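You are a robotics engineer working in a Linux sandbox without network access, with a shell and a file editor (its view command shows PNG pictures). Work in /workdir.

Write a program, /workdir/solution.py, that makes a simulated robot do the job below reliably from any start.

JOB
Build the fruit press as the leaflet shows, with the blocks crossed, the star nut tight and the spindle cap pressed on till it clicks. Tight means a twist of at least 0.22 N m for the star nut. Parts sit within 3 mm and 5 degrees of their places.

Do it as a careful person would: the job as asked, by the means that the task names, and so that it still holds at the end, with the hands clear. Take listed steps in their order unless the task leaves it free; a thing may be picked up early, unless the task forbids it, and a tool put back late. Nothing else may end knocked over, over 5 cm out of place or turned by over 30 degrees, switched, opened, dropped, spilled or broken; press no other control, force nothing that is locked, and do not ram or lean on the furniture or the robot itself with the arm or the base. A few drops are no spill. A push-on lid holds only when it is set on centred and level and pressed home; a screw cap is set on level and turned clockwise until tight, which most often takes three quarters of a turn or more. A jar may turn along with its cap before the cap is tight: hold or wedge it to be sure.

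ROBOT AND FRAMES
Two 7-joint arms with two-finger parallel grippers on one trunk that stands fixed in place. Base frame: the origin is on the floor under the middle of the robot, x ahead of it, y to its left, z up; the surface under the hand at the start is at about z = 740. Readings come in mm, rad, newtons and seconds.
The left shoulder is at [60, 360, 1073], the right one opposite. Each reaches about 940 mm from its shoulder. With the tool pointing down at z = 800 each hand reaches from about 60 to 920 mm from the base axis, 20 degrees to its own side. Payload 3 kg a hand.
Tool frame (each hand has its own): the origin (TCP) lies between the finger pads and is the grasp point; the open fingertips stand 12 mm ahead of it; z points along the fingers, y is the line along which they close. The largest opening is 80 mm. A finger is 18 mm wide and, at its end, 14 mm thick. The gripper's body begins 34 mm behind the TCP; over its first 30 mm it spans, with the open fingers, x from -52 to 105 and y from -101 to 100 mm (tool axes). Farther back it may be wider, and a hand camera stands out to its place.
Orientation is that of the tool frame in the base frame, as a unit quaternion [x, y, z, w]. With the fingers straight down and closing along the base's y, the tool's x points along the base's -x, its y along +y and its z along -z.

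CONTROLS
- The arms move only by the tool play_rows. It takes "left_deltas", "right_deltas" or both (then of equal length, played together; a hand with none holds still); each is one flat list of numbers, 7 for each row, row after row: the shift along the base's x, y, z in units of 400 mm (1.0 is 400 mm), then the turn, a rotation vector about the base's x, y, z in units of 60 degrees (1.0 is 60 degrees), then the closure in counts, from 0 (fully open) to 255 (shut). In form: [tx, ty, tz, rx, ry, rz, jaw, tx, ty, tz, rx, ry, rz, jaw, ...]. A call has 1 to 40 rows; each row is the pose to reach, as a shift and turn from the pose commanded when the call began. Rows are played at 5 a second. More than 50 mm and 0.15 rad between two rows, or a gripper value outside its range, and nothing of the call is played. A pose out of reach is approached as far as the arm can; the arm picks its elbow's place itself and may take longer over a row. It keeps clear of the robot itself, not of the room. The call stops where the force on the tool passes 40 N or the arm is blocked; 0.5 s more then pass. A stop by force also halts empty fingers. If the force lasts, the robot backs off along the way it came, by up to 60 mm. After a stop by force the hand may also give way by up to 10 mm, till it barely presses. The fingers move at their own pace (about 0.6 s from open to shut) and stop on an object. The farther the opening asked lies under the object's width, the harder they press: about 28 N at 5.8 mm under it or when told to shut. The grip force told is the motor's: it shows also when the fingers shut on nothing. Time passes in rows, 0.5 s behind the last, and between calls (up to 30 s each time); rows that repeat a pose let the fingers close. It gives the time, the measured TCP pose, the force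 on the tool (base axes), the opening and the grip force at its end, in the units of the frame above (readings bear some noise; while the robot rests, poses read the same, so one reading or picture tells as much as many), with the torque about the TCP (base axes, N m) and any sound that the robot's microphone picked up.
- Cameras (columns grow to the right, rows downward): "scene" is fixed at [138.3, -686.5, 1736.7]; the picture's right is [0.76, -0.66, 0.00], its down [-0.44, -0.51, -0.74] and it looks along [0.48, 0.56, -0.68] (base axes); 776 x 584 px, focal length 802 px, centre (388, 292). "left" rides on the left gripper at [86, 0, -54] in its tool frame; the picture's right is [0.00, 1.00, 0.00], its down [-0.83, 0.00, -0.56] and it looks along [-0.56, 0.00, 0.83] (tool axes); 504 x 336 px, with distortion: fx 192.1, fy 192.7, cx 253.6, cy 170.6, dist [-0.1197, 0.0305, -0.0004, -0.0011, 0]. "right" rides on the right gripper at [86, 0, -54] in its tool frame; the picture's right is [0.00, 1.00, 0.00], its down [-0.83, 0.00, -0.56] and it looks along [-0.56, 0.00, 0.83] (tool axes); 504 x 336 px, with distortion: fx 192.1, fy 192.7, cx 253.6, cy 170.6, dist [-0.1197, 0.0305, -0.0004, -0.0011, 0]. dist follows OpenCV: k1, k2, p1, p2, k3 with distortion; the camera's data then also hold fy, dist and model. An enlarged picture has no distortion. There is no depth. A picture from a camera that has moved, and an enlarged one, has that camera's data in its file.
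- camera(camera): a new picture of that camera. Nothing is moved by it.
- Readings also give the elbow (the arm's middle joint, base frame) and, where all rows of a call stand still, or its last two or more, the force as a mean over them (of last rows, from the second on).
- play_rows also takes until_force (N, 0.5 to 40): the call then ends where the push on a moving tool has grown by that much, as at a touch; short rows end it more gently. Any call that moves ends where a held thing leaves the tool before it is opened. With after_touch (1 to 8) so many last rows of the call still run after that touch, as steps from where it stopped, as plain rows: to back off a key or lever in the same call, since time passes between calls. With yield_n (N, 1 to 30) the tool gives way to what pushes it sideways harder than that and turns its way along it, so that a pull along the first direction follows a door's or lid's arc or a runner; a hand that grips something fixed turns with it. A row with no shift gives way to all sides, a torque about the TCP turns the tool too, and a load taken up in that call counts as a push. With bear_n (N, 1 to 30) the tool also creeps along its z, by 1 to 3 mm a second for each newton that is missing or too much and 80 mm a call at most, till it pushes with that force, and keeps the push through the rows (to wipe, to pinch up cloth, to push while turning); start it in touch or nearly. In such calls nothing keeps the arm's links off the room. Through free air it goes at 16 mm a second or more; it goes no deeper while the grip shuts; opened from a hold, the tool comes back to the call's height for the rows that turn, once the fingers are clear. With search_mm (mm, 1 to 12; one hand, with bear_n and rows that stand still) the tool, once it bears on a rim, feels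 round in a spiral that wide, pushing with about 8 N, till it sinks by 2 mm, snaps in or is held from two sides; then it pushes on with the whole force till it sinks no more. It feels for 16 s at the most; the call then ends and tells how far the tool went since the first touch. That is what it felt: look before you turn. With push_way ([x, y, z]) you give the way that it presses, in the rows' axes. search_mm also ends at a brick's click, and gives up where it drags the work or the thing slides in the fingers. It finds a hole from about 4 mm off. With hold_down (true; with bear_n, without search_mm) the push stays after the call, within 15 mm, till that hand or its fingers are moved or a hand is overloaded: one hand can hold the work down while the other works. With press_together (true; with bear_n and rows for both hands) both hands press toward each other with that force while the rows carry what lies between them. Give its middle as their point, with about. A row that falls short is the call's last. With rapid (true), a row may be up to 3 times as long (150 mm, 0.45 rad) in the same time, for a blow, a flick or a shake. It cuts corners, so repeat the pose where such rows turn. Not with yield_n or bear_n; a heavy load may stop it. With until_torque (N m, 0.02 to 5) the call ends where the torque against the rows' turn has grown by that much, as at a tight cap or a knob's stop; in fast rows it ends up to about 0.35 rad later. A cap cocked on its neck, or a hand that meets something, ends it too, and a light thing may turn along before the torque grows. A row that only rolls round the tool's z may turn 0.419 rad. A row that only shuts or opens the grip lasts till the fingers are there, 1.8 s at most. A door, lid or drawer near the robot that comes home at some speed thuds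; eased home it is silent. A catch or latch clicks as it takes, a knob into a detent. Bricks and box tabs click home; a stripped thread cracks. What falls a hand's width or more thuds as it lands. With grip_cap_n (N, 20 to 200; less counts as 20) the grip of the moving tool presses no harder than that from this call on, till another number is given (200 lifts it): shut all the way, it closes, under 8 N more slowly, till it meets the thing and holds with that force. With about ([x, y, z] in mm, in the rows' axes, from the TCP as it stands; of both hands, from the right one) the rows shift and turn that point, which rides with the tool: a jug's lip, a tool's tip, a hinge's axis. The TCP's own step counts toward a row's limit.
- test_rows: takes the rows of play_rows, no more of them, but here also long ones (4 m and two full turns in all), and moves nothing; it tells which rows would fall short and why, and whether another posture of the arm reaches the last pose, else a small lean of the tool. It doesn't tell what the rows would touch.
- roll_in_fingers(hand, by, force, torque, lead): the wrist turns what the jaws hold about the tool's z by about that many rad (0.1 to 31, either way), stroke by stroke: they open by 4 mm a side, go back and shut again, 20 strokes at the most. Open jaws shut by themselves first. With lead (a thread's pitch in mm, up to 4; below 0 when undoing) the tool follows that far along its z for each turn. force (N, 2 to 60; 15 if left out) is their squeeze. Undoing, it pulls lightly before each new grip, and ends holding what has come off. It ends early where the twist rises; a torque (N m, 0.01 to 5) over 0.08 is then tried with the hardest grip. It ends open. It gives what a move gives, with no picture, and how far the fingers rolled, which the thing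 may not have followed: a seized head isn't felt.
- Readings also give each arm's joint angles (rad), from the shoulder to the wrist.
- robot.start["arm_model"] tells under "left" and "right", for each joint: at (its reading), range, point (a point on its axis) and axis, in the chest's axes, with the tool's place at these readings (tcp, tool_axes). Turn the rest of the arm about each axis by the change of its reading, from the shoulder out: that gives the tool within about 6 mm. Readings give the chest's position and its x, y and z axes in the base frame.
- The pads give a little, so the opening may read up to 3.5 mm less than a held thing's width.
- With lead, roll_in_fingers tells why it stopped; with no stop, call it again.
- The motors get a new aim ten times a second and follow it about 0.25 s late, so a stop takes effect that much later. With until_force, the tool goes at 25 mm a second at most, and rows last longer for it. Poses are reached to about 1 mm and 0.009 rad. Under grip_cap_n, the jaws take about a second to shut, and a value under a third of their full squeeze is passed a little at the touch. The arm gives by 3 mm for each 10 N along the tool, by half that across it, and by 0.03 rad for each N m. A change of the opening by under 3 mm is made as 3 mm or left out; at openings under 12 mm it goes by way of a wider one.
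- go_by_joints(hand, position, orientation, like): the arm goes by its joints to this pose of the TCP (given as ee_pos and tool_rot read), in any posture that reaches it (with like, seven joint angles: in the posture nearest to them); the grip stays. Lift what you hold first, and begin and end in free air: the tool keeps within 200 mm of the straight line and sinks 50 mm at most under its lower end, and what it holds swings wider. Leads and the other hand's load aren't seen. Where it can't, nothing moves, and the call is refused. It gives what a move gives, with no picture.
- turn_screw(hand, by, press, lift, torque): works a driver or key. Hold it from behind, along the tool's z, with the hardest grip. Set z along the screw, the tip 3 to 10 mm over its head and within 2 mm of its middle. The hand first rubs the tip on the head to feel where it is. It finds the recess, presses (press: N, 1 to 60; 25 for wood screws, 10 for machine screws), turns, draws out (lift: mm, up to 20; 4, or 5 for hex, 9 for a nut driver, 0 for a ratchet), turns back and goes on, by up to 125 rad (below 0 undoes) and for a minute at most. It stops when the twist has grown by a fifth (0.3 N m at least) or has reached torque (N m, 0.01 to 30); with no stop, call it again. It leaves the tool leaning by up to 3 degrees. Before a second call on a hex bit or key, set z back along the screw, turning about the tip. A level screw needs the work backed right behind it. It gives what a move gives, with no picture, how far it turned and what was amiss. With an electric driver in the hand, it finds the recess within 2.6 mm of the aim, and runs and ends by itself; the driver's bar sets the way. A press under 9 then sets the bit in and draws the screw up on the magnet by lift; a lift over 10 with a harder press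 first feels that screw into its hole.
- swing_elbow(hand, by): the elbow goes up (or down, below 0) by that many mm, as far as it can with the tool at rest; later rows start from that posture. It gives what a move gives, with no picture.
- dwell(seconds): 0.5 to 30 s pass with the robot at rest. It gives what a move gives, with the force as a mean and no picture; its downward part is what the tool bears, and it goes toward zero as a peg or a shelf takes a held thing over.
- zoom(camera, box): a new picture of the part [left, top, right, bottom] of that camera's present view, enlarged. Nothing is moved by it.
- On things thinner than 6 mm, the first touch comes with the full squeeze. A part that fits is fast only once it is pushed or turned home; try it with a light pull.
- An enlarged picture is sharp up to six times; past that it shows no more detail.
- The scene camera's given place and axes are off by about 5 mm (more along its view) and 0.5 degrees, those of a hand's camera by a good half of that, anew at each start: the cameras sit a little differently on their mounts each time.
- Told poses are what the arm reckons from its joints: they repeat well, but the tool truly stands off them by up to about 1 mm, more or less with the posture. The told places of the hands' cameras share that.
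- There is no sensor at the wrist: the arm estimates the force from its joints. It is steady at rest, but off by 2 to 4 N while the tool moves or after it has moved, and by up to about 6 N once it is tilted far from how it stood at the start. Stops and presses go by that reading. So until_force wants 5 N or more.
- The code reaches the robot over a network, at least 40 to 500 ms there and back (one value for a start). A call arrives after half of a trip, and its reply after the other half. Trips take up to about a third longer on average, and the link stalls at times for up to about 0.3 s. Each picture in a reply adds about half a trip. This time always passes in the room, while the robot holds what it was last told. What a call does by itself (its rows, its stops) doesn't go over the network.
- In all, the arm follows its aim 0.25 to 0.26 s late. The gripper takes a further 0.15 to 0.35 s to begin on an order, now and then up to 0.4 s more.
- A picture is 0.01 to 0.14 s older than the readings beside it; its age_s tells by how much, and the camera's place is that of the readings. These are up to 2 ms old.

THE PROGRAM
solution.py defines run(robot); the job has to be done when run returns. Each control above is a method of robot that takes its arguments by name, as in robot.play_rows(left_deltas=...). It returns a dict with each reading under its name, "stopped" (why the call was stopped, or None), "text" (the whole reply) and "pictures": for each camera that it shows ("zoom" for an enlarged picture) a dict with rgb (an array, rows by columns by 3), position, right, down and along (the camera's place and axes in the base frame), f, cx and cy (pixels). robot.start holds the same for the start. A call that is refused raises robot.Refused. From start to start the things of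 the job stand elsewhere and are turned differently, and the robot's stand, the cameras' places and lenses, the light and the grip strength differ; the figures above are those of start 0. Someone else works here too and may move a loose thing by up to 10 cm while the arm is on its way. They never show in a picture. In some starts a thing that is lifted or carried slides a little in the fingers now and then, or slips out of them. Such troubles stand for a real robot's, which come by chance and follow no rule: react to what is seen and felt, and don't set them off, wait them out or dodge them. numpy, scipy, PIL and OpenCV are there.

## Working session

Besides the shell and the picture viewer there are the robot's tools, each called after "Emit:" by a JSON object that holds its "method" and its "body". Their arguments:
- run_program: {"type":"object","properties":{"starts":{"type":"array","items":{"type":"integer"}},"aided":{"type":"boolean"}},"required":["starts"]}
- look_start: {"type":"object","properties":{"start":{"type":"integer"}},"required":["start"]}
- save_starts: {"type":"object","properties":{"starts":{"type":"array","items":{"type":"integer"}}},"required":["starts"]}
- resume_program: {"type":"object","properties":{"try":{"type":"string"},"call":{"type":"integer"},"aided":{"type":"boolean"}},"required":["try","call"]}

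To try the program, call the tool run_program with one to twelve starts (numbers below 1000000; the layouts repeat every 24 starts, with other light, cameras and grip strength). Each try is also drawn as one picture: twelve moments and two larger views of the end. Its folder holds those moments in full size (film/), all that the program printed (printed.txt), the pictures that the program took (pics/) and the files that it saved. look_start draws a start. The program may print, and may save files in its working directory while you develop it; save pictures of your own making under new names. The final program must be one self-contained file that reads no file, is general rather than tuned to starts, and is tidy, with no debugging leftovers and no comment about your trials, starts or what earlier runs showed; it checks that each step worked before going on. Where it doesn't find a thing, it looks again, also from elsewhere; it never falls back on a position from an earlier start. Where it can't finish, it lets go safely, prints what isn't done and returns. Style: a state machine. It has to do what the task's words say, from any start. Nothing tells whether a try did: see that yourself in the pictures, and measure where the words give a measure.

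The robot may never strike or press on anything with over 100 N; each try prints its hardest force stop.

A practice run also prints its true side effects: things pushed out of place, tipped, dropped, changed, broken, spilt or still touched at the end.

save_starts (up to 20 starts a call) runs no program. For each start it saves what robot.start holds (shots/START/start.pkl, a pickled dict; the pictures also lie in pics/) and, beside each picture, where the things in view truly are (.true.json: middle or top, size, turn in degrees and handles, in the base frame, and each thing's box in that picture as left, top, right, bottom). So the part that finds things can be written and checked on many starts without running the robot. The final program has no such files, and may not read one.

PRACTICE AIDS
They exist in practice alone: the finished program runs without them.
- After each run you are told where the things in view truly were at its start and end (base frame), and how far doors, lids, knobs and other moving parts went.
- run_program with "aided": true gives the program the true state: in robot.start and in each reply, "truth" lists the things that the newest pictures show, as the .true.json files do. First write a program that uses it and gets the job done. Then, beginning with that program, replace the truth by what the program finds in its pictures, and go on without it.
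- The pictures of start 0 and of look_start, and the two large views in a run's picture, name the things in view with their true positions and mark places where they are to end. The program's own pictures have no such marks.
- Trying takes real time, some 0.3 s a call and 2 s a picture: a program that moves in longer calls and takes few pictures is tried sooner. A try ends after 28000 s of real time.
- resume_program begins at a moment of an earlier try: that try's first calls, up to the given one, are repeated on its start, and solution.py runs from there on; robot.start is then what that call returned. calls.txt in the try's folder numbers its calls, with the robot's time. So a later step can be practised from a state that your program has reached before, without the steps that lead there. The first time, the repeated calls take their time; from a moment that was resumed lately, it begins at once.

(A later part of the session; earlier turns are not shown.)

```bash
cd /workdir; cat src/d_arm.py; cat dev/p1.py dev/p6.py dev/hooks.py dev/lib.py
```

```text
# ---------------------------------------------------------------------------------------------
# Arms

class Trouble(Exception):
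    """A step didn't go as planned; perhaps because a thing lies otherwise than was thought, or is gone."""

    def __init__(self, text, suspect=None, missing=None):
        super().__init__(text)
        self.suspect, self.missing = suspect, missing


WRIST_BACK, WRIST_ASIDE, MAX_STRETCH = 206.0, 88.0, 712.0
UPPER_ARM, FOREARM = 326.6, 392.8
LEAST_BEND = -0.33              # between the forearm and the tool
ROLL_RANGE = (-3.65, 2.05)      # of the last joint
ROLL_EXTRA = 0.2                # what the elbow adds at either end
FULL_OPENING = 80.0
SWING_HEIGHT = 1060.0           # where the hand needn't keep to a straight line
FOREARM_SECTION = np.vstack([at_height(circle(62 * np.cos(dip), 16), -62 * np.sin(dip)) for dip in rad([0, 25, 50, 75])])


class Arm:
    """One arm with its gripper and camera."""

    def __init__(self, robot, side):
        self.robot, self.side = robot, side
        self.shoulder = np.add(robot.start["chest position"], robot.start["arm_model"][side]["point"][0])
        self.sense = 1.0 if side == "left" else -1.0
        self.lens = robot.start["pictures"][side]
        self.mount = np.eye(4)          # the true camera in the told one
        self.calibrated = False
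        self.offset = np.zeros(3)       # the camera's account of the TCP less the reading
        self.opening = FULL_OPENING
        self.heard = ""                 # the sounds during this arm's moves
        self.read(robot.start)
        self.home = self.tool

    def read(self, reply):
        self.reply = reply
        self.heard += str(reply.get("heard") or "")
        self.told = pose(reply[self.side + "_ee_pos"], Rotation.from_quat(reply[self.side + "_tool_rot"]).as_rotvec())
        self.joints = np.array(reply[self.side + "_joint angles"])
        self.roll = self.joints[6]
        self.width = reply[self.side + "_grip_width"]
        self.force = np.array(reply[self.side + "_contact_force"])
        self.torque = np.array(reply[self.side + "_ft_torque"])

    @property
    def tool(self):
        return shift(*self.offset) @ self.told

    @property
    def rest(self):
        return hand_pose((430, self.sense * 420, SWING_HEIGHT), -self.sense * PI / 2)

    @property
    def is_twisted(self):
        """Whether the upper arm or the forearm has rolled over, so that the joints would soon meet their ends."""
        return abs(self.joints[[2, 4]]).max() > 1.65

    def bearing(self, point):
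        return np.arctan2(point[1] - self.shoulder[1], point[0] - self.shoulder[0])

    def wrist(self, tools):
        """Where the forearm ends for poses, as long as it is unrolled."""
        axis, ray = tools[..., :3, 2], place_of(tools) - self.shoulder
        return place_of(tools) - WRIST_BACK * axis - WRIST_ASIDE * unit(ray - (ray * axis).sum(-1, keepdims=True) * axis)

    def forearm(self, tool):
        """Points on the forearm's underside, where it lies as low as it can. It bulges toward the other arm."""
        wrist = self.wrist(tool)
        inward = self.sense * unit(np.cross(tool[:3, 2], place_of(tool) - self.shoulder))
        return np.vstack([wrist + along * unit(self.shoulder - wrist) + aside * inward + FOREARM_SECTION
                          for along in (0, 50, 100, 150) for aside in (0, 75)])

    def posture(self, tools, near=sum(ROLL_RANGE) / 2):
        """Shoulder-to-wrist distance and last joint's angle for poses."""
        wrist = self.wrist(tools)
        x, y = (((wrist - place_of(tools)) * tools[..., :3, axis]).sum(-1) for axis in (0, 1))
        return norm(wrist - self.shoulder, axis=-1), near + wrap(self.sense * np.arctan2(y, x) - near)

    def clockwise_room(self, tool):
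        """How far the hand can turn clockwise from a pose."""
        roll = self.posture(tool)[1]
        return roll - ROLL_RANGE[0] if self.side == "left" else ROLL_RANGE[1] - roll

    def strain(self, tools):
        """0 for easy poses, more near the arm's limits and infinite beyond them."""
        stretch, roll = self.posture(tools)
        axis, line = tools[..., :3, 2], unit(self.wrist(tools) - self.shoulder)
        fold = np.clip((FOREARM ** 2 + stretch ** 2 - UPPER_ARM ** 2) / (2 * FOREARM * stretch), -1, 1)
        bend = np.arccos((axis * line).sum(-1)) - np.arccos(fold)
        swing = abs(unit(np.cross(axis, line))[..., 2])
        spare = np.minimum(roll - ROLL_RANGE[0], ROLL_RANGE[1] - roll)
        strain = (np.maximum(0, 1 - (MAX_STRETCH - stretch) / 40) + np.maximum(0, 1 - spare / 0.25) ** 2
                  + np.maximum(0, 1 - (bend - LEAST_BEND) / 0.18) + 8 * np.maximum(0, swing - 0.65) + abs(tools[..., 2, 1]))
        askew = (axis[..., 2] > -0.4) | (abs(tools[..., 2, 1]) > 0.45) | (swing > 0.85)
        return np.where((stretch > MAX_STRETCH) | (spare < -ROLL_EXTRA) | (bend < LEAST_BEND) | askew, np.inf, strain)

    def drawn_in(self, tool):
        """The pose, drawn level toward the shoulder as far as it takes to reach it."""
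        for _ in range(3):
            excess = max(0.0, self.posture(tool)[0] - MAX_STRETCH - 3)
            tool = shift(*excess * unit((self.shoulder - place_of(tool))[:2])) @ tool
        return tool

    def vantage(self, target, yaw, lean, distance, aside=0.0):
        """A pose of about that yaw whose camera has the target that far ahead, and that far toward the picture's top."""
        for _ in range(2):
            tool = hand_pose((0, 0, 0), yaw, lean)
            tool = self.drawn_in(shift(*target - apply(tool @ CAMERA_IN_TOOL, (0, -aside, distance))) @ tool)
            roll = self.posture(tool)[1]
            yaw += self.sense * (np.clip(roll, *ROLL_RANGE) - roll)
        return tool

    def heading(self, tool, *near):
        """The pose's yaw, unwound as the last joint has to be to get there."""
        rough = self.bearing(place_of(tool)) + self.sense * self.posture(tool, *near)[1]
        return rough + wrap(yaw_of(tool) - rough)

    def between(self, start, goal, pace=40.0, turn_pace=0.13):
        """Evenly spaced poses up to the goal, turning the way that the last joint allows."""
        slight = norm(place_of(goal - start)[:2]) < 50 and apart(start, goal)[1] < 0.3
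        yaws = self.heading(start, self.roll), self.heading(goal, self.roll) if slight else self.heading(goal)
        first, last = (pose(rotvec=(0, 0, -yaw)) @ end for yaw, end in zip(yaws, (start, goal)))
        tip = rotvec_of(last @ inv(first))
        distance = norm(place_of(goal) - place_of(start))
        count = int(max(distance / pace, np.hypot(yaws[1] - yaws[0], norm(tip)) / turn_pace)) + 1
        steps = []
        for share in np.arange(1, count + 1) / count:
            step = pose(rotvec=(0, 0, yaws[0] + share * (yaws[1] - yaws[0]))) @ pose(rotvec=share * tip) @ first
            step[:3, 3] = place_of(start) + share * (place_of(goal) - place_of(start))
            steps.append(self.drawn_in(step))
        return steps

    def play(self, steps, **options):
        """Plays poses as rows. Returns why the arm stopped early, or None."""
        closure, start = 255 * (1 - self.opening / FULL_OPENING), self.tool
        while steps:
            count = 1
            while count < min(len(steps), 40) and apart(start, steps[count])[1] < 2.9:
                count += 1
            batch, steps = steps[:count], steps[count:]
            rows = [float(value) for step in batch for value in
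                    (*(place_of(step) - place_of(start)) / 400, *rotvec_of(step @ inv(start)) / (PI / 3), closure)]
            self.read(self.robot.play_rows(**{self.side + "_deltas": rows}, **options))
            start = batch[-1]
            distance, angle = apart(self.tool, start)
            if self.reply["stopped"] or distance > 15 or angle > 0.1:
                return self.reply["stopped"] or "it fell short"
        return None

    def move(self, *goals, pace=40.0, **options):
        steps = []
        for start, goal in zip((self.tool, *goals), goals):
            steps += self.between(start, goal, pace)
            steps.append(steps[-1])
        return self.play(steps, **options)

    def require(self, stopped):
        if stopped:
            raise Trouble(f"the {self.side} arm stopped on its way: {stopped}")

    def go(self, *goals, **options):
        """A move through free air, which nothing may stop."""
        self.require(self.move(*goals, **options))

    def cruise(self, goal):
        """A long move through free air, in stages, with the elbow kept up."""
        steps = self.between(self.tool, goal)
        for stage in np.array_split(steps, -(-len(steps) // 8)):
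            self.require(self.play([*stage, stage[-1]]))
            self.raise_elbow()

    def rise_to(self, height):
        if self.tool[2, 3] < height - 5:
            self.move(shift(z=height - self.tool[2, 3]) @ self.tool, pace=25.0)

    def swing(self, goal=None):
        """Rises and goes by the joints into the plain posture, elbow up and forearm unrolled; on the spot without a goal."""
        self.rise_to(SWING_HEIGHT)
        goal = self.tool if goal is None else goal
        plain = (-self.sense * self.bearing(self.wrist(goal)), 0.4, 0.0, 1.9, 0.0, 0.7, self.posture(goal)[1])
        try:
            self.read(self.robot.go_by_joints(hand=self.side, position=(place_of(goal) - self.offset).tolist(),
                                              orientation=Rotation.from_matrix(goal[:3, :3]).as_quat().tolist(),
                                              like=[float(angle) for angle in plain]))
        except self.robot.Refused:
            self.cruise(goal)
        self.require(self.reply["stopped"])

    def screw(self, axis, angle, lead, pace, **options):
        """Turns clockwise round an upright axis, sinking by the lead for each turn."""
        turns = np.linspace(0, angle, int(angle / pace) + 2)[1:]
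        steps = [upright(axis - (0, 0, lead * turn / (2 * PI)), -turn) @ shift(*-axis) @ self.tool for turn in turns]
        return self.play(steps + 2 * steps[-1:], **options)

    def settle(self, goal, within):
        for _ in range(3):
            if norm(place_of(self.tool - goal) * (1, 1, 0.5)) < within:
                break
            self.go(goal, pace=10.0)

    def raise_elbow(self):
        """Swings the elbow back up if it has drifted round the line from shoulder to wrist, above all outward."""
        line = unit(apply(self.tool, (0, 0, -WRIST_BACK)) - self.shoulder)
        elbow = self.reply[self.side + "_elbow"] - self.shoulder
        aside = elbow - (elbow @ line) * line
        sag = norm(aside) * norm(line[:2]) - aside[2]
        if sag > 30 or (self.sense * np.cross(line, aside)[2] > 50 and self.sense * elbow[1] > 20):
            self.read(self.robot.swing_elbow(hand=self.side, by=float(1.3 * sag + 5)))

    def set_opening(self, opening, **options):
        self.opening = float(np.clip(opening, 0, FULL_OPENING))
        self.play([self.tool] * 3, **options)

    def spans(self, width):
        """Whether the shut jaws stand as they do on a thing of that width."""
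        return width - 4.5 < self.width < width + 2

    def look(self, points, least=28.0):
        """An enlarged picture that holds the given points."""
        height, width = self.lens["rgb"].shape[:2]
        seen = apply(inv(self.tool @ CAMERA_IN_TOOL @ self.mount), points)
        flat = seen[:, :2] / np.maximum(seen[:, 2:], 1.0)
        square = np.minimum((flat ** 2).sum(1, keepdims=True), 3.0)
        k1, k2 = self.lens["dist"][:2]
        pixels = flat * (1 + k1 * square + k2 * square ** 2) * self.lens["f"] + (self.lens["cx"], self.lens["cy"])
        low, high = np.clip([pixels.min(0), pixels.max(0)], 0, (width, height))
        half = np.array([width / height, 1.0])
        half = half * np.clip(((high - low) / 2 / half).max(), least, height / 2 - 0.01)
        middle = np.clip((low + high) / 2, half, (width, height) - half)
        box = [float(value) for value in (*(middle - half), *(middle + half))]
        view = View(self.robot.zoom(camera=self.side, box=box)["pictures"]["zoom"], self.mount, self.width)
        self.offset = place_of(view.tool) - place_of(self.told)
        return view


exec(open('/workdir/dev/lib.py').read())
import copy
def sim(b,name):
    arms=list(b.arms.values());b=b.bench;pl=Planner(b,arms);t=time.time()
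    goal=pl.frame_place();print('START',name,P(b.frame.pose),P(goal),'%.1fs'%(time.time()-t),[(k.name,b.lacking(k)) for k in (DRAIN,HALF_PLATE,BLOCK,WASHER,NUT,CAP) if b.lacking(k)]);out=[]
    for _ in range(30):
        if len(b.built)==len(STEPS): break
        t=time.time()
        try: j=pl.arranging_job(goal) or pl.next_job()
        except Trouble as e: out.append("!!"+str(e));break
        if j is None: out.append("!!NONE");break
        g=(j.thing.kind.grips+[j.grip]).index(j.grip)
        out.append('%s%s%d:%.1f'%(j.thing.kind.name[:2] if j.thing.kind is not STAVE else '',j.arm.side[0].upper(),g,j.cost)+('' if j.step else '->'+P(j.target))+('[%.0fs]'%(time.time()-t) if time.time()-t>2 else ''))
        if j.step: b.loose.remove(j.thing);b.built[j.step]=Fitted(j.thing.kind,b.frame,shift(z=-11*(j.step is NUT_STEP))@j.target)
        else: j.thing.pose=j.target
    print('  ',' '.join(out))
for r in sys.argv[1:]:
    for d in sorted(glob.glob('/workdir/runs/'+r+'*')):
        f=sorted(glob.glob(d+'/st/*_choose.pkl'))[0];n=os.path.basename(d)
        sim(B(n+'/',int(os.path.basename(f)[:4]),'choose'),n)
from lib import *
run,call=sys.argv[1],int(sys.argv[2])
b=B(run+'/',call,'choose');bench=b.bench;pl=b.planner
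steps=bench.next_steps();kind=steps[0].kind;rel=bench.relief()
print('frame',P(bench.frame.pose),'rack',P(bench.rack.pose),[(t.kind.name,P(t.pose)) for t in bench.loose if t.kind is not STAVE])
gi=lambda g:(kind.grips+kind.shifting_grips).index(g)
print('seatings',[(h.arm.side[0],gi(h.grip),round(float(h.cost),1)) for s in steps for h in pl.seatings(s,bench.frame.pose,rel)])
for th in [t for t in bench.loose if t.kind is kind]:
    print('thing',P(th.pose),'axis',th.pose[:3,2].round(2),'in rack',P(inv(bench.rack.pose)@th.pose),'shunned',len(th.shunned))
    print('takes',[(h.arm.side[0],gi(h.grip),round(float(h.cost),1)) for h in pl.takes(th,kind.grips+kind.shifting_grips)])
    rel=bench.relief(without=th)
    radius=np.ptp(kind.skin[:,:2],axis=0).max()/2
    print('spots',len(pl.bare_spots(radius,[bench.frame.pose])),'radius',radius)
    if len(sys.argv)>3:
      for arm in b.arms.values():
        for i,g in enumerate(kind.grips+kind.shifting_grips):
            rows=[]
            for tw in kind.likenesses(th.pose):
                T=tw@g.tool;s=max(arm.strain(T),arm.strain(shift(z=60)@T))
                if s<np.inf: rows.append((round(float(np.degrees(yaw_of(T)))),round(float(arm.posture(T)[0])),round(float(s),1),round(rel.overlap(apply(tw,g.skin),0),1),round(rel.overlap(arm.forearm(T),0))))
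            rows.sort(key=lambda r:(max(r[3],r[4])))
            if rows: print(' ',arm.side[0],i,rows[:3])


# ======== development harness ========
import pickle, sys, types, os, io, time
np.set_printoptions(suppress=True, linewidth=200, precision=2)
def P(T): return '(%.1f %.1f %.1f|%.1f %.1f %.1f)' % (*place_of(T), *np.degrees(rotvec_of(T)))
_G = globals()
def _table():
    t = {}
    for n, v in _G.items():
        if isinstance(v, type) and v.__module__ == __name__ or isinstance(v, Shape): t['g:' + n] = v
        if isinstance(v, Kind):
            t['k:' + n] = v; t['s:' + n] = v.shape
            for i, g in enumerate(v.grips + v.shifting_grips): t['p:%s:%d' % (n, i)] = g
    for i, s in enumerate(STEPS): t['t:%d' % i] = s
    t['w'] = WRENCH
    for s in State: t['e:' + s.name] = s
    return t
class Spy:
    def __init__(self, robot): self._r = robot; self.n = 0; self.start = robot.start; self.Refused = robot.Refused; self.t = 0
    def __getattr__(self, name):
        f = getattr(self._r, name)
        def call(**k):
            self.n += 1
            r = self.last = f(**k)
            if 't' in r: self.t = r['t']
            if name == 'play_rows':
                s = 'left' if 'left_deltas' in k else 'right'
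                o = {a: b for a, b in k.items() if 'deltas' not in a}
                snd = r.get('sound') or r.get('sounds') or ''
                LOG('  #%d t%.0f %s rows %d %s -> %s F%s T%s w%.1f g%.0f E%s %s %s' % (self.n, self.t, s[0], len(k[s + '_deltas']) // 7, o or '', r[s + '_ee_pos'], r[s + '_contact_force'], r[s + '_ft_torque'], r[s + '_grip_width'], r[s + '_grip_force'], str(np.round(r[s + '_elbow']).astype(int)) + ' Q' + str(np.round(r[s + '_joint angles'], 1)), (r['stopped'] or '')[:70].replace('stopped in ', '').replace('the force on the tool changed by as much as was asked', 'touch'), snd))
                x = [k + ': ' + str(v) for k, v in r.items() if not k.startswith(('left', 'right', 'chest', 'stopped', 'text', 'pictures', 'truth')) and k != 't']; x and LOG('    EXTRA', x)
            elif name == 'zoom': r['pictures']['zoom']['n'] = self.n
            else: LOG('  #%d' % self.n, name, {a: np.round(b, 2) if a != 'hand' else b for a, b in k.items()}, r[k.get('hand', 'left') + '_joint angles'], r[k.get('hand', 'left') + '_elbow'], r['stopped'] or '', [k + ': ' + str(v) for k, v in r.items() if not k.startswith(('left', 'right', 'chest', 'stopped', 'text', 'pictures'))])
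            return r
        return call
KEYS = set()
_log = open('log.txt', 'w', buffering=1)
def LOG(*a): _log.write(' '.join(map(str, a)) + '\n')
_print = print
def print(*a): _print(*a); LOG('!!', *a)
def dump(b, path):
    t = {id(v): k for k, v in _table().items()}; t[id(b.robot)] = 'robot'
    for a in b.arms.values(): t[id(a.lens)] = 'lens:' + a.side
    class Pk(pickle.Pickler):
        def persistent_id(self, o): return t.get(id(o))
    b.trouble = b.trouble and Trouble(str(b.trouble), getattr(b.trouble, 'suspect', None), getattr(b.trouble, 'missing', None))
    room = b.bench.room; b.bench.room = room.astype(np.float16)
    with open(path, 'wb') as f: Pk(f).dump(b)
    b.bench.room = room
def load(robot, path):
    t = _table(); t['robot'] = robot
    for s, l in pickle.load(open(os.path.dirname(path) + '/lens.pkl', 'rb')).items(): t['lens:' + s] = l
    class Up(pickle.Unpickler):
        def persistent_load(self, k): return t.get(k)
    b = Up(open(path, 'rb')).load(); b.bench.room = b.bench.room.astype(float)
    b.bench.__dict__.setdefault('vanished', [])
    for a in b.arms.values(): a.joints = np.array(a.reply[a.side + '_joint angles'])
    for x in b.bench.things(): x.__dict__.setdefault('shunned', [])
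    if b.job and not hasattr(b.job, 'start'):
        j = b.job; turn = j.grasp @ inv(j.grip.tool); j.thing.pose = j.start = j.thing.pose @ turn; j.target = j.target @ turn; j.gaugings = 0; b.grasp_width = j.arm.width
        if b.held is not None: b.held = b.held @ turn
    return b
def name_of(shape): return next((v.name for v in _G.values() if isinstance(v, Kind) and v.shape is shape), 'x').split()[0]
_fit = fit
QUIET = [False]; HELD = []
_sh = Builder.has_slid
def has_slid(self, view, *a, **k):
    HELD.append(view.tool @ self.held); h = self.held
    try:
        r = _sh(self, view, *a, **k)
        if r: LOG('!! SLID?', view.picture['n'], self.job.thing.kind.name, self.job.arm.width, self.grasp_width)
        return r
    finally: HELD.clear()
Builder.has_slid = has_slid
_ga = Builder.gauge
def gauge(self):
    h = self.held; r = _ga(self); LOG('!! GAUGED', P(self.held @ inv(h)), 'step', self.job.step and STEPS.index(self.job.step)); return r
Builder.gauge = gauge
_lg = Builder.let_go
def let_go(self):
    j = self.job
    if j.step and self.held is not None: LOG('   LETGO', j.thing.kind.name, P(inv(self.bench.frame.pose @ j.target) @ j.arm.tool @ self.held), 'roll %.2f %.2f stretch %.0f' % (j.arm.roll, *j.arm.posture(j.arm.tool)[::-1]))
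    _lg(self)
Builder.let_go = let_go
def fit(views, shape, start, axes, spread, screens=(), **k):
    r = _fit(views, shape, start, axes, spread, screens, **k); self = views[0]
    n = self.picture.get('n'); key = (n, id(shape))
    if not QUIET[0] and n and (HELD or r.evidence > BEST.get(key, -1e9) + 1):
        BEST[key] = r.evidence
        LOG('    fit #%d %s %.2f/%d %s' % (n, name_of(shape), r.score, r.count, P(r.pose)), *(['d', (place_of(r.pose) - place_of(HELD[0] if HELD else start)).round(1), np.degrees(rotvec_of(inv(HELD[0] if HELD else start) @ r.pose)).round(1)] if HELD else []))
        if not hasattr(self, 'ov'): self.ov = cv2.resize(np.ascontiguousarray(self.picture['rgb'][..., ::-1]), None, fx=2, fy=2, interpolation=cv2.INTER_CUBIC)
        for p in self.pixels(apply(r.pose, self.edges_of(shape, r.pose, screens)[0])):
            cv2.circle(self.ov, tuple(np.round((2 * p + .5) * 16).astype(int)), 14, (0, 255, 0) if shape is FRAME else (255, 0, 255), -1, cv2.LINE_AA, 4)
        cv2.imwrite('ov/%04d.jpg' % n, self.ov)
    return r
BEST = {}
_ss = Builder.sight_seat
def sight_seat(self, view, part, *a):
    h = part.seat; r = _ss(self, view, part, *a); LOG('   SEAT', part.kind.name, r, P(part.seat), P(inv(h) @ part.seat)); return r
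Builder.sight_seat = sight_seat
def quiet(cls, name):
    f = getattr(cls, name)
    def g(*a, **k):
        q = QUIET[0]; QUIET[0] = True
        try: return f(*a, **k)
        finally: QUIET[0] = q
    setattr(cls, name, g)
for _n in ('find_frame', 'find_rack', 'find_parts', 'find_stray'): quiet(Bench, _n)
_look = Arm.look
def look(self, *a, **k):
    v = _look(self, *a, **k)
    pickle.dump((v.picture, self.mount, self.width), open('ov/%04d.pkl' % v.picture['n'], 'wb'))
    return v
Arm.look = look
def traced(name):
    f = getattr(Builder, name)
    def g(self):
        dump(self, 'st/%04d_%s.pkl' % (self.robot.n, name))
        j = self.job
        LOG('== %s #%d t%.0f cpu%.0f' % (name.upper(), self.robot.n, self.robot.t, time.process_time()), *((j.thing.kind.name, j.arm.side, 'grip', (j.thing.kind.grips + [j.grip]).index(j.grip), P(j.thing.pose), '->', P(j.target), 'cost %.1f' % j.cost) if j and name == 'pick' else ()))
        if STOP(self): return State.DONE
        r = f(self)
        if name == 'calibrate': LOG('   mount', [P(a.mount) for a in self.arms.values()], 'frame', P(self.bench.frame.pose))
        if name == 'examine': LOG('   examined', P(self.suspect.pose))
        if name == 'survey': LOG('   found', [(x.kind.name, np.round(place_of(x.pose)).astype(int).tolist()) for x in self.bench.things() if x.kind is not STAVE], [P(x.pose) for x in self.bench.loose[-1:]])
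        return r
    setattr(Builder, name, g)
RESUME = None
STOP = lambda b: False
#CONFIG
for _s in State:
    if hasattr(Builder, _s.name.lower()): traced(_s.name.lower())
def run(robot):
    spy = Spy(robot); os.makedirs('ov', exist_ok=True); os.makedirs('st', exist_ok=True)
    if RESUME:
        b = load(spy, RESUME); spy.n = int(os.path.basename(RESUME)[:4])
    else: b = Builder(spy)
    pickle.dump({s: a.lens for s, a in b.arms.items()}, open('st/lens.pkl', 'wb'))
    b.run()
    _print('built', len(b.bench.built), 'calls', spy.n, 't', spy.t)
import pickle,sys,time,glob,os
for _f in sorted(glob.glob('/workdir/src/*.py')): exec(compile(open(_f).read(),_f,'exec'))
np.set_printoptions(suppress=True,linewidth=200,precision=2)
def P(T): return '(%.1f %.1f %.1f y%.1f)'%(*place_of(T),np.degrees(yaw_of(T)))
def V(run,n): return View(*pickle.load(open(glob.glob(f'/workdir/runs/{run}*/ov/{n:04d}.pkl')[0],'rb')))
def overlay(v,items,sc=2):
    im=cv2.resize(np.ascontiguousarray(v.picture['rgb'][...,::-1]),(504*sc,336*sc),interpolation=cv2.INTER_CUBIC);f=np.array([504*sc/v.image.shape[1],336*sc/v.image.shape[0]])
    for sh,T,scr in items:
        for p in v.pixels(apply(T,v.edges_of(sh,T,scr)[0])): cv2.circle(im,tuple(np.round(((p+.5)*f-.5)*16).astype(int)),14,(255,0,255),-1,cv2.LINE_AA,4)
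    return im
def tile(ims,cols):
    ims=list(ims)
    while len(ims)%cols: ims.append(ims[0]*0)
    cv2.imwrite('/workdir/dev/m.png',np.vstack([np.hstack(ims[i:i+cols]) for i in range(0,len(ims),cols)]))
def dims(make,p0,obs,round_=False):
    """fit sizes with the height fixed; obs: (view,pose,screens)"""
    p=np.array(p0,float);poses=[o[1] for o in obs]
    for it in range(4):
        sh=make(*p);J=[];R=[];W=[];n=len(p)
        for i,(v,_,scr) in enumerate(obs):
            T=poses[i]=v.fit(sh,poses[i],shift(*place_of(poses[i])),(3,3,1e-3,1e-5,1e-5,1e-5 if round_ else .05),scr,(4,3,2)).pose
            eye=apply(inv(T),place_of(v.camera));pts,tan=sh.edges(eye);ok=~sh.hides(pts,eye)&v.sees(apply(T,pts),scr)
            px=v.pixels(apply(T,pts[ok]));ways=v.ways(pts[ok],tan[ok],T);ac=turned(ways,PI/2);off,st=v.nearest_edges(px,ways,3)
            j=np.zeros((len(px),n+2*len(obs)))
            for k in range(n):
                q=make(*(p+1e-3*np.eye(n)[k])).edges(eye)[0]
                if len(q)==len(pts): j[:,k]=((v.pixels(apply(T,q[ok]))-px)*ac).sum(1)/1e-3
            for k in range(2): j[:,n+2*i+k]=((v.pixels(apply(T,pts[ok])+1e-3*np.eye(3)[k])-px)*ac).sum(1)/1e-3
            J.append(j);R.append(off);W.append(np.minimum(st/15,1)/(1+(off/1.2)**2))
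        J,R,W=np.vstack(J),np.hstack(R),np.hstack(W)
        p+=np.linalg.solve(J.T@(J*W[:,None])+2*np.eye(J.shape[1]),J.T@(W*R))[:n]
    return p
def B(run,call=None,state=''):
    """the builder as it was saved"""
    d=glob.glob(f'/workdir/runs/{run}' if run.endswith('/') else f'/workdir/runs/{run}*')[0]
    f=sorted(glob.glob(d+'/st/%s_%s*.pkl'%('%04d'%call if call is not None else '[0-9]*',state)))[-1]
    t={}
    for n,v in globals().items():
        if isinstance(v,(type,Shape)): t['g:'+n]=v
        if isinstance(v,Kind):
            t['k:'+n]=v;t['s:'+n]=v.shape
            for i,g in enumerate(v.grips+v.shifting_grips): t['p:%s:%d'%(n,i)]=g
    for i,s in enumerate(STEPS): t['t:%d'%i]=s
    for s in State: t['e:'+s.name]=s
    t['w']=WRENCH;t['robot']=None
    for s,l in pickle.load(open(d+'/st/lens.pkl','rb')).items(): t['lens:'+s]=l
    class Up(pickle.Unpickler):
        def persistent_load(self,k): return t.get(k)
    b=Up(open(f,'rb')).load();b.bench.room=b.bench.room.astype(float);b.bench.__dict__.setdefault('vanished',[]);[x.__dict__.setdefault('shunned',[]) for x in b.bench.things()]
    return b
```

```bash
cd /workdir; cat src/a_geometry.py src/c_vision.py
```

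```text
"""Builds the fruit press of the leaflet with two arms and their hand cameras.

Lengths are mm, angles rad unless a name says degrees; a pose is a 4 x 4 matrix in the base frame.
"""
from collections import Counter
from dataclasses import dataclass, field
from enum import Enum, auto

import cv2
import numpy as np
from scipy.optimize import least_squares
from scipy.spatial import KDTree
from scipy.spatial.transform import Rotation

PI = np.pi
rad = np.radians
norm = np.linalg.norm
inv = np.linalg.inv


# ---------------------------------------------------------------------------------------------
# Poses

def pose(position=(0, 0, 0), rotvec=(0, 0, 0)):
    result = np.eye(4)
    result[:3, :3] = Rotation.from_rotvec(rotvec).as_matrix()
    result[:3, 3] = position
    return result


def shift(x=0.0, y=0.0, z=0.0):
    return pose((x, y, z))


def upright(position, yaw=0.0):
    return pose(position, (0, 0, yaw))


def hand_pose(position, yaw=0.0, lean=0.0):
    """Fingers down. At yaw 0 the camera is on the robot's side; a lean over 0 raises the camera."""
    return upright(position, yaw) @ pose(rotvec=(0, PI + lean, 0))


def apply(transform, points):
    return np.asarray(points, float) @ transform[:3, :3].T + transform[:3, 3]


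def stepped(transform, axes, step):
    """The pose after a shift and a turn, given in those axes."""
    return axes @ pose(step[:3], step[3:]) @ inv(axes) @ transform


def place_of(transform):
    return transform[..., :3, 3]


def yaw_of(transform):
    """Heading of a pose, taken from its y axis, which stays level when a hand leans."""
    return np.arctan2(-transform[0, 1], transform[1, 1])


def rotvec_of(transform):
    return Rotation.from_matrix(transform[:3, :3]).as_rotvec()


def wrap(angle, period=2 * PI):
    return (angle + period / 2) % period - period / 2


def apart(a, b):
    """Distance and angle between two poses."""
    return norm(place_of(a) - place_of(b)), norm(rotvec_of(inv(a) @ b))


def unit(vector):
    return vector / norm(vector, axis=-1, keepdims=True)


def turned(corners, angle):
    c, s = np.cos(angle), np.sin(angle)
    return np.asarray(corners, float) @ [[c, s], [-s, c]]


def rectangle(x0, x1, y0, y1):
    return np.array([(x0, y0), (x1, y0), (x1, y1), (x0, y1)], float)


def octagon(x, y, cut):
    """A rectangle round the origin with its corners cut off."""
    quarter = np.array([(x, y - cut), (x - cut, y)])
    return np.vstack([quarter, quarter[::-1] * (-1, 1), -quarter, quarter[::-1] * (1, -1)])


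def outward(corners):
    """The normals of a convex polygon's sides."""
    normals = unit(turned(np.roll(corners, -1, axis=0) - corners, PI / 2))
    return normals * np.sign((corners[0] - corners.mean(0)) @ normals[0])


def circle(radius, count, start=0.0, end=2 * PI):
    angles = start + (np.arange(count) + 0.5) / count * (end - start)
    return radius * np.c_[np.cos(angles), np.sin(angles)]


def at_height(corners, z):
    return np.c_[corners, np.full(len(corners), z)]


# ---------------------------------------------------------------------------------------------
# Vision

CAMERA_IN_TOOL = pose((86.2, 0, -53.9), (0, -rad(34.21), 0)) @ upright((0, 0, 0), PI / 2)


def edge_field(image, blur):
    """Edge directions as complex numbers of doubled angle, near 1 in size on any clear edge."""
    if blur > 1:
        image = cv2.GaussianBlur(image, (0, 0), 0.5 * blur)
    dx, dy = (cv2.Sobel(image, cv2.CV_32F, *order) * max(blur, 1) / 8 for order in ((1, 0), (0, 1)))
    xx, yy, xy = (dx * dx).sum(2), (dy * dy).sum(2), (dx * dy).sum(2)
    scale = cv2.dilate(xx + yy, np.ones((2 * round(blur) + 3,) * 2)) + 4 * np.median(xx + yy) + 4 * max(blur, 1) ** 2
    return cv2.GaussianBlur(np.dstack([(yy - xx) / scale, -2 * xy / scale]), (0, 0), min(blur, 0.3 + 0.7 * blur))


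def doubled(tangents):
    angles = 2 * np.arctan2(tangents[..., 1], tangents[..., 0])
    return np.stack([np.cos(angles), np.sin(angles)], axis=-1)


def sample(image, pixels, border=cv2.BORDER_CONSTANT, method=cv2.INTER_LINEAR):
    pixels = np.asarray(pixels, np.float32)
    return cv2.remap(image, pixels[..., 0], pixels[..., 1], method, borderMode=border)


def span(reach, step):
    return np.arange(-round(reach / step), round(reach / step) + 1) * step


def lattice(x=(0,), y=(0,), z=(0,), rx=(0,), ry=(0,), rz=(0,)):
    """All combinations of these shifts and turns."""
    return np.array(np.meshgrid(x, y, z, rx, ry, rz), float).reshape(6, -1).T


@dataclass
class Sighting:
    pose: np.ndarray
    score: float        # share of the edges in sight that the picture shows
    count: int = 0      # of the edge points in sight
    closure: float = 0.0    # the score of the side that shows least

    @property
    def evidence(self):
        return self.count * (self.score - 0.4)


class View:
    """An undistorted picture from a hand camera."""

    def __init__(self, picture, mount, width):
        told = np.eye(4)
        told[:3] = np.stack([picture[key] for key in ("right", "down", "along", "position")], axis=1)
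        self.told = pose(place_of(told), rotvec_of(told))
        self.picture, self.width = picture, width
        self.tool = self.told @ inv(CAMERA_IN_TOOL)
        self.camera = self.told @ mount
        self.focal, self.centre = picture["f"], np.array([picture["cx"], picture["cy"]]) - 0.5
        self.image = cv2.GaussianBlur(np.asarray(picture["rgb"], np.float32), (0, 0), 0.6)
        self.fields = {}
        self.grain = float(np.median(norm(np.diff(self.image, axis=1), axis=2)))
        self.screens = hand_screens(self.tool, width)

    def pixels(self, points):
        seen = apply(inv(self.camera), points)
        return seen[..., :2] / np.maximum(seen[..., 2:], 1.0) * self.focal + self.centre

    def holds(self, pixels, margin=3):
        return ((pixels > margin) & (pixels < np.array(self.image.shape[1::-1]) - 1 - margin)).all(-1)

    def scale_at(self, point):
        """Pixels to a mm."""
        return self.focal / max(apply(inv(self.camera), point)[2], 1.0)

    def sees(self, points, screens=(), margin=0.5):
        seen = self.holds(self.pixels(points))
        for shape, where in (*self.screens, *screens):
            back = inv(where)
            seen[seen] = ~shape.hides(apply(back, points[seen]), apply(back, place_of(self.camera)), margin)
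        return seen

    def at_level(self, where, height):
        """The pose moved along its line of sight to that height."""
        eye, spot = place_of(self.camera), place_of(where)
        return shift(*(spot - eye) * (height - spot[2]) / (spot[2] - eye[2])) @ where

    def colours(self, points):
        return sample(self.image, self.pixels(points)[None], cv2.BORDER_REPLICATE)[0]

    def edges_of(self, shape, where, screens):
        """The edge points in sight and their tangents, in the shape's axes."""
        points, tangents = shape.edges(apply(inv(where), place_of(self.camera)))
        seen = self.sees(apply(where, points), screens)
        return points[seen], tangents[seen]

    def ways(self, points, tangents, where):
        return unit(self.pixels(apply(where, points + 0.1 * tangents)) - self.pixels(apply(where, points)))

    def agreement(self, shape, guess, axes, steps, screens, blur):
        """How well the shape lies on edges when the guess is moved by each of the steps."""
        points, tangents = self.edges_of(shape, guess, screens)
        scores = np.zeros(len(steps))
        if len(points) < 8:
            return scores
        few = np.linspace(0, len(points) - 1, min(len(points), 300)).astype(int)
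        points, tangents = points[few], tangents[few]
        turns, groups = np.unique(steps[:, 3:], axis=0, return_inverse=True)
        for group, turn in enumerate(turns):
            chosen, swung = groups.ravel() == group, stepped(guess, axes, (0, 0, 0, *turn))
            moved = apply(swung, points) + (steps[chosen, :3] @ axes[:3, :3].T)[:, None]
            found = sample(self.directions(blur), self.pixels(moved))
            scores[chosen] = (found * doubled(self.ways(points, tangents, swung))).sum((1, 2))
        return scores

    def directions(self, blur):
        if blur not in self.fields:
            self.fields[blur] = edge_field(self.image, blur)
        return self.fields[blur]

    def nearest_edges(self, pixels, ways, reach):
        """For each pixel, how far across its way an edge lies, and how strong that is."""
        across = turned(ways, PI / 2)
        steps = np.arange(-reach - 1, reach + 1.01, 0.5)
        profile = np.mean([sample(self.image, pixels[:, None] + steps[:, None] * across[:, None] + along * ways[:, None],
                                  cv2.BORDER_REPLICATE, cv2.INTER_CUBIC) for along in (-1.5, 0, 1.5)], axis=0)
        slope = norm(profile[:, 2:] - profile[:, :-2], axis=2)
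        before, here, after, steps = slope[:, :-2], slope[:, 1:-1], slope[:, 2:], steps[2:-2]
        merit = np.minimum(here, 25) * np.exp(-(steps / reach) ** 2) * ((here >= before) & (here > after))
        best = np.arange(len(pixels)), merit.argmax(1)
        bend = np.minimum(before[best] - 2 * here[best] + after[best], -1e-6)
        offsets = steps[best[1]] + 0.25 * np.clip((before[best] - after[best]) / bend, -1, 1)
        return offsets, here[best] * (merit[best] > 0) * (here[best] > 1.5 + 1.5 * self.grain)


def sweep(views, shape, guess, axes, steps, screens=(), blur=1.0, count=1):
    """Of the guess moved by each step, the poses that lie better on edges than all near them."""
    scores = sum(view.agreement(shape, guess, axes, steps, screens, blur) for view in views) - 1e-6 * norm(steps, axis=1)
    steps = steps[np.argsort(-scores)[:400 * count - 399]]
    corners = apply(inv(axes) @ guess, shape.bounds) @ Rotation.from_rotvec(-steps[:, 3:]).as_matrix() + steps[:, None, :3]
    outlines = np.hstack([view.pixels(apply(axes, corners)).reshape(len(steps), -1) for view in views])
    outdone = KDTree(outlines).query_pairs(3.5 * blur, p=np.inf, output_type="ndarray")[:, 1]
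    return [stepped(guess, axes, step) for step in np.delete(steps, outdone, axis=0)[:count]]


def fit(views, shape, start, axes, spread, screens=(), reaches=(3, 2, 2)):
    """The pose near the start whose edges lie on those of the pictures; spread says how freely it may move."""
    seen = [(view, points, tangents) for view in views
            for points, tangents in [view.edges_of(shape, start, screens)] if len(points) >= 8]
    if not seen:
        return Sighting(start, 0.0)

    def pixels_at(amounts):
        return [view.pixels(apply(stepped(start, axes, amounts), points)) for view, points, _ in seen]

    def misses(amounts):
        return ((np.vstack(pixels_at(amounts)) - np.vstack(pixels)) * across).sum(1) - offsets

    change = np.zeros(6)
    for reach in reaches:
        pixels = pixels_at(change)
        ways = [view.ways(points, tangents, stepped(start, axes, change)) for view, points, tangents in seen]
        across = turned(np.vstack(ways), PI / 2)
        offsets, strength = np.hstack([view.nearest_edges(at, way, reach) for (view, _, _), at, way in zip(seen, pixels, ways)])
        slopes = np.stack([(misses(change + 1e-4 * way) - misses(change)) / 1e-4 for way in np.eye(6)], axis=1)
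        for _ in range(4):
            miss = misses(change)
            weights = np.minimum(strength / 15, 1) / (1 + (miss / (0.25 * reach)) ** 2) / 0.7 ** 2
            change -= np.linalg.solve(slopes.T @ (slopes * weights[:, None]) + np.diag(np.power(spread, -2.0)),
                                      slopes.T @ (weights * miss) + change / np.square(spread))
    directions = np.vstack([sample(view.directions(1.0), at[None])[0] for (view, _, _), at in zip(seen, pixels_at(change))])
    shown = (abs(misses(change)) < 1.2) & (strength > 0) & ((directions * doubled(np.vstack(ways))).sum(1) > 0.05)
    facing = across * np.sign((np.vstack([at - at.mean(0) for at in pixels]) * across).sum(1, keepdims=True))
    sides = [facing @ way > 0.75 for way in circle(1.0, 12)]
    closure = min((shown[side].mean() for side in sides if side.sum() >= 6), default=0.0)
    return Sighting(stepped(start, axes, change), float(shown.mean()), len(shown), float(closure))


def search(views, shape, guess, axes, steps, spread, screens=(), count=3):
    """The best of the fits that begin at the guess itself and at the likeliest steps from it."""
    starts = [guess, *sweep(views, shape, guess, axes, steps, screens, 1.5, count)]
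    return max((fit(views, shape, start, axes, spread, screens) for start in starts), key=lambda found: found.evidence)


def locate(view, shape, guess, reach, rise=0.0, twist=0.0, screens=(), count=1):
    """Finds a thing that lies as guessed, within reach of the guess sideways, in height and in yaw."""
    middle = apply(guess, shape.points.mean(0))
    pixel, axes = 1 / view.scale_at(middle), shift(*middle)
    unmoved = fit([view], shape, guess, axes, (3, 3, max(rise, 1e-3), 1e-5, 1e-5, max(twist, 1e-5)), screens)
    if reach <= 1.5 * pixel:
        return unmoved
    step, size = max(reach / 10, pixel), norm((apply(guess, shape.points) - middle)[:, :2], axis=1).max()
    steps = lattice(span(reach, step), span(reach, step), span(rise, 2.5 * step), rz=span(twist, 1.5 * step / size))
    nearer = (2.5 * step if step > 1.5 * pixel else 0.0, min(rise, 6 * step), min(twist, 3 * step / size))
    found = [locate(view, shape, where, *nearer, screens)
             for where in sweep([view], shape, guess, axes, steps, screens, max(1.0, 0.5 * step / pixel), count)]
    return max([*found, unmoved], key=lambda sighting: sighting.score)


def pinpoint(views, shape, guess, twist, screens):
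    """The pose near the guess, tipped in any way, on which several views agree."""
    steps = lattice(span(4, 2), span(4, 2), span(18, 3), span(0.45, 0.09), span(0.45, 0.09), span(twist / 2, 0.1))
    spread = (3, 3, 3, 0.1, 0.1, 0.1)
    starts = [locate(view, shape, guess, 15, 0, twist, screens, 3).pose for view in views]
    for _ in range(2):
        found = []
        for view, start in zip(views, starts):
            axes = pose(apply(start, shape.bounds.mean(0)), rotvec_of(view.camera))
            found.append(fit(views, shape, search(views, shape, start, axes, steps, spread, screens).pose, axes, spread, screens))
        best = max(found, key=lambda sighting: sighting.evidence)
        starts = [best.pose] * len(views)
    return best


class Plan:
    """A raster over the work area: rows along x, columns along y."""

    def __init__(self, low, high, cell):
        self.low, self.cell = np.array(low, float), cell
        self.x, self.y = np.meshgrid(np.arange(low[0], high[0], cell), np.arange(low[1], high[1], cell), indexing="ij")

    def points(self, z):
        return np.dstack([self.x, self.y, np.full(self.x.shape, z)])

    def cells(self, points):
        index = np.round((np.asarray(points)[..., :2] - self.low) / self.cell).astype(int)
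        index = np.clip(index, 0, np.subtract(self.x.shape, 1))
        return index[..., 0], index[..., 1]


def sketch_of(shape, where):
    """Edge points and their tangents by height: level edges that show from above, and plumb ones of a slender thing."""
    points, tangents = shape.edges(apply(inv(where), (0, 0, 1e4)))
    points, tangents, bounds = apply(where, points), tangents @ where[:3, :3].T, apply(where, shape.bounds)
    heights = points[:, 2].round(1)
    shown = (heights > bounds[:, 2].min() + 3.5) & (abs(tangents[:, 2]) < 0.1)
    sketch = {z: (points[shown & level, :2], tangents[shown & level, :2]) for z in np.unique(heights[shown]) for level in [heights == z]}
    if np.ptp(bounds[:, 2]) > 2 * np.ptp(bounds[:, :2]):
        corners = np.unique(bounds[:, :2], axis=0)
        sketch.update({z: (np.repeat(corners, 8, axis=0), None) for z in np.arange(7.0, bounds[:, 2].max() - 5, 12)})
    return sketch


def proposals(view, sketch, period, support, count):
    """The likeliest poses of a thing that stands about at the support's height, in a view from above."""
    x, y = place_of(view.camera)[:2]
    plan = Plan((x - 220, y - 360), (x + 330, y + 360), 1.4)
    size = tuple(cv2.getOptimalDFTSize(n) for n in plan.x.shape)
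    plumb, spectra = doubled(np.dstack([plan.y - y, plan.x - x])).astype(np.float32), {}
    for z, (_, tangents) in sketch.items():
        pixels = view.pixels(plan.points(support + z))
        found = edge_field(sample(view.image, pixels, cv2.BORDER_REPLICATE), 0.8) * view.holds(pixels)[..., None]
        if tangents is None:
            found = np.dstack([(found * plumb).sum(2), np.zeros_like(found[..., 0])])
        spectra[z] = cv2.dft(np.pad(found, [(0, size[0] - found.shape[0]), (0, size[1] - found.shape[1]), (0, 0)]))
    radius = max(norm(points, axis=1).max() for points, _ in sketch.values())
    best, yaws = np.full(size, -1.0), np.zeros(size)
    for yaw in np.linspace(0, period, int(period * radius / 3.5) + 1, endpoint=False):
        product = 0
        for z, (points, tangents) in sketch.items():
            stencil = np.zeros((*size, 2), np.float32)
            index = np.round(turned(points, yaw) / plan.cell).astype(int) % size
            np.add.at(stencil, (index[:, 0], index[:, 1]), (1, 0) if tangents is None else doubled(turned(tangents, yaw)[:, ::-1]))
            product = product + cv2.mulSpectrums(spectra[z], cv2.dft(stencil), 0, conjB=True)
        score = cv2.idft(product, flags=cv2.DFT_SCALE)[..., 0] / sum(len(points) for points, _ in sketch.values())
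        yaws[score > best] = yaw
        best = np.maximum(best, score)
    best = best[:plan.x.shape[0], :plan.x.shape[1]]
    peaks = np.argwhere((best == cv2.dilate(best, np.ones((13, 13)))) & (best > 0.1))
    peaks = peaks[np.argsort(-best[tuple(peaks.T)])[:count]]
    return [upright((plan.x[i, j], plan.y[i, j], support), yaws[i, j]) for i, j in peaks]
```

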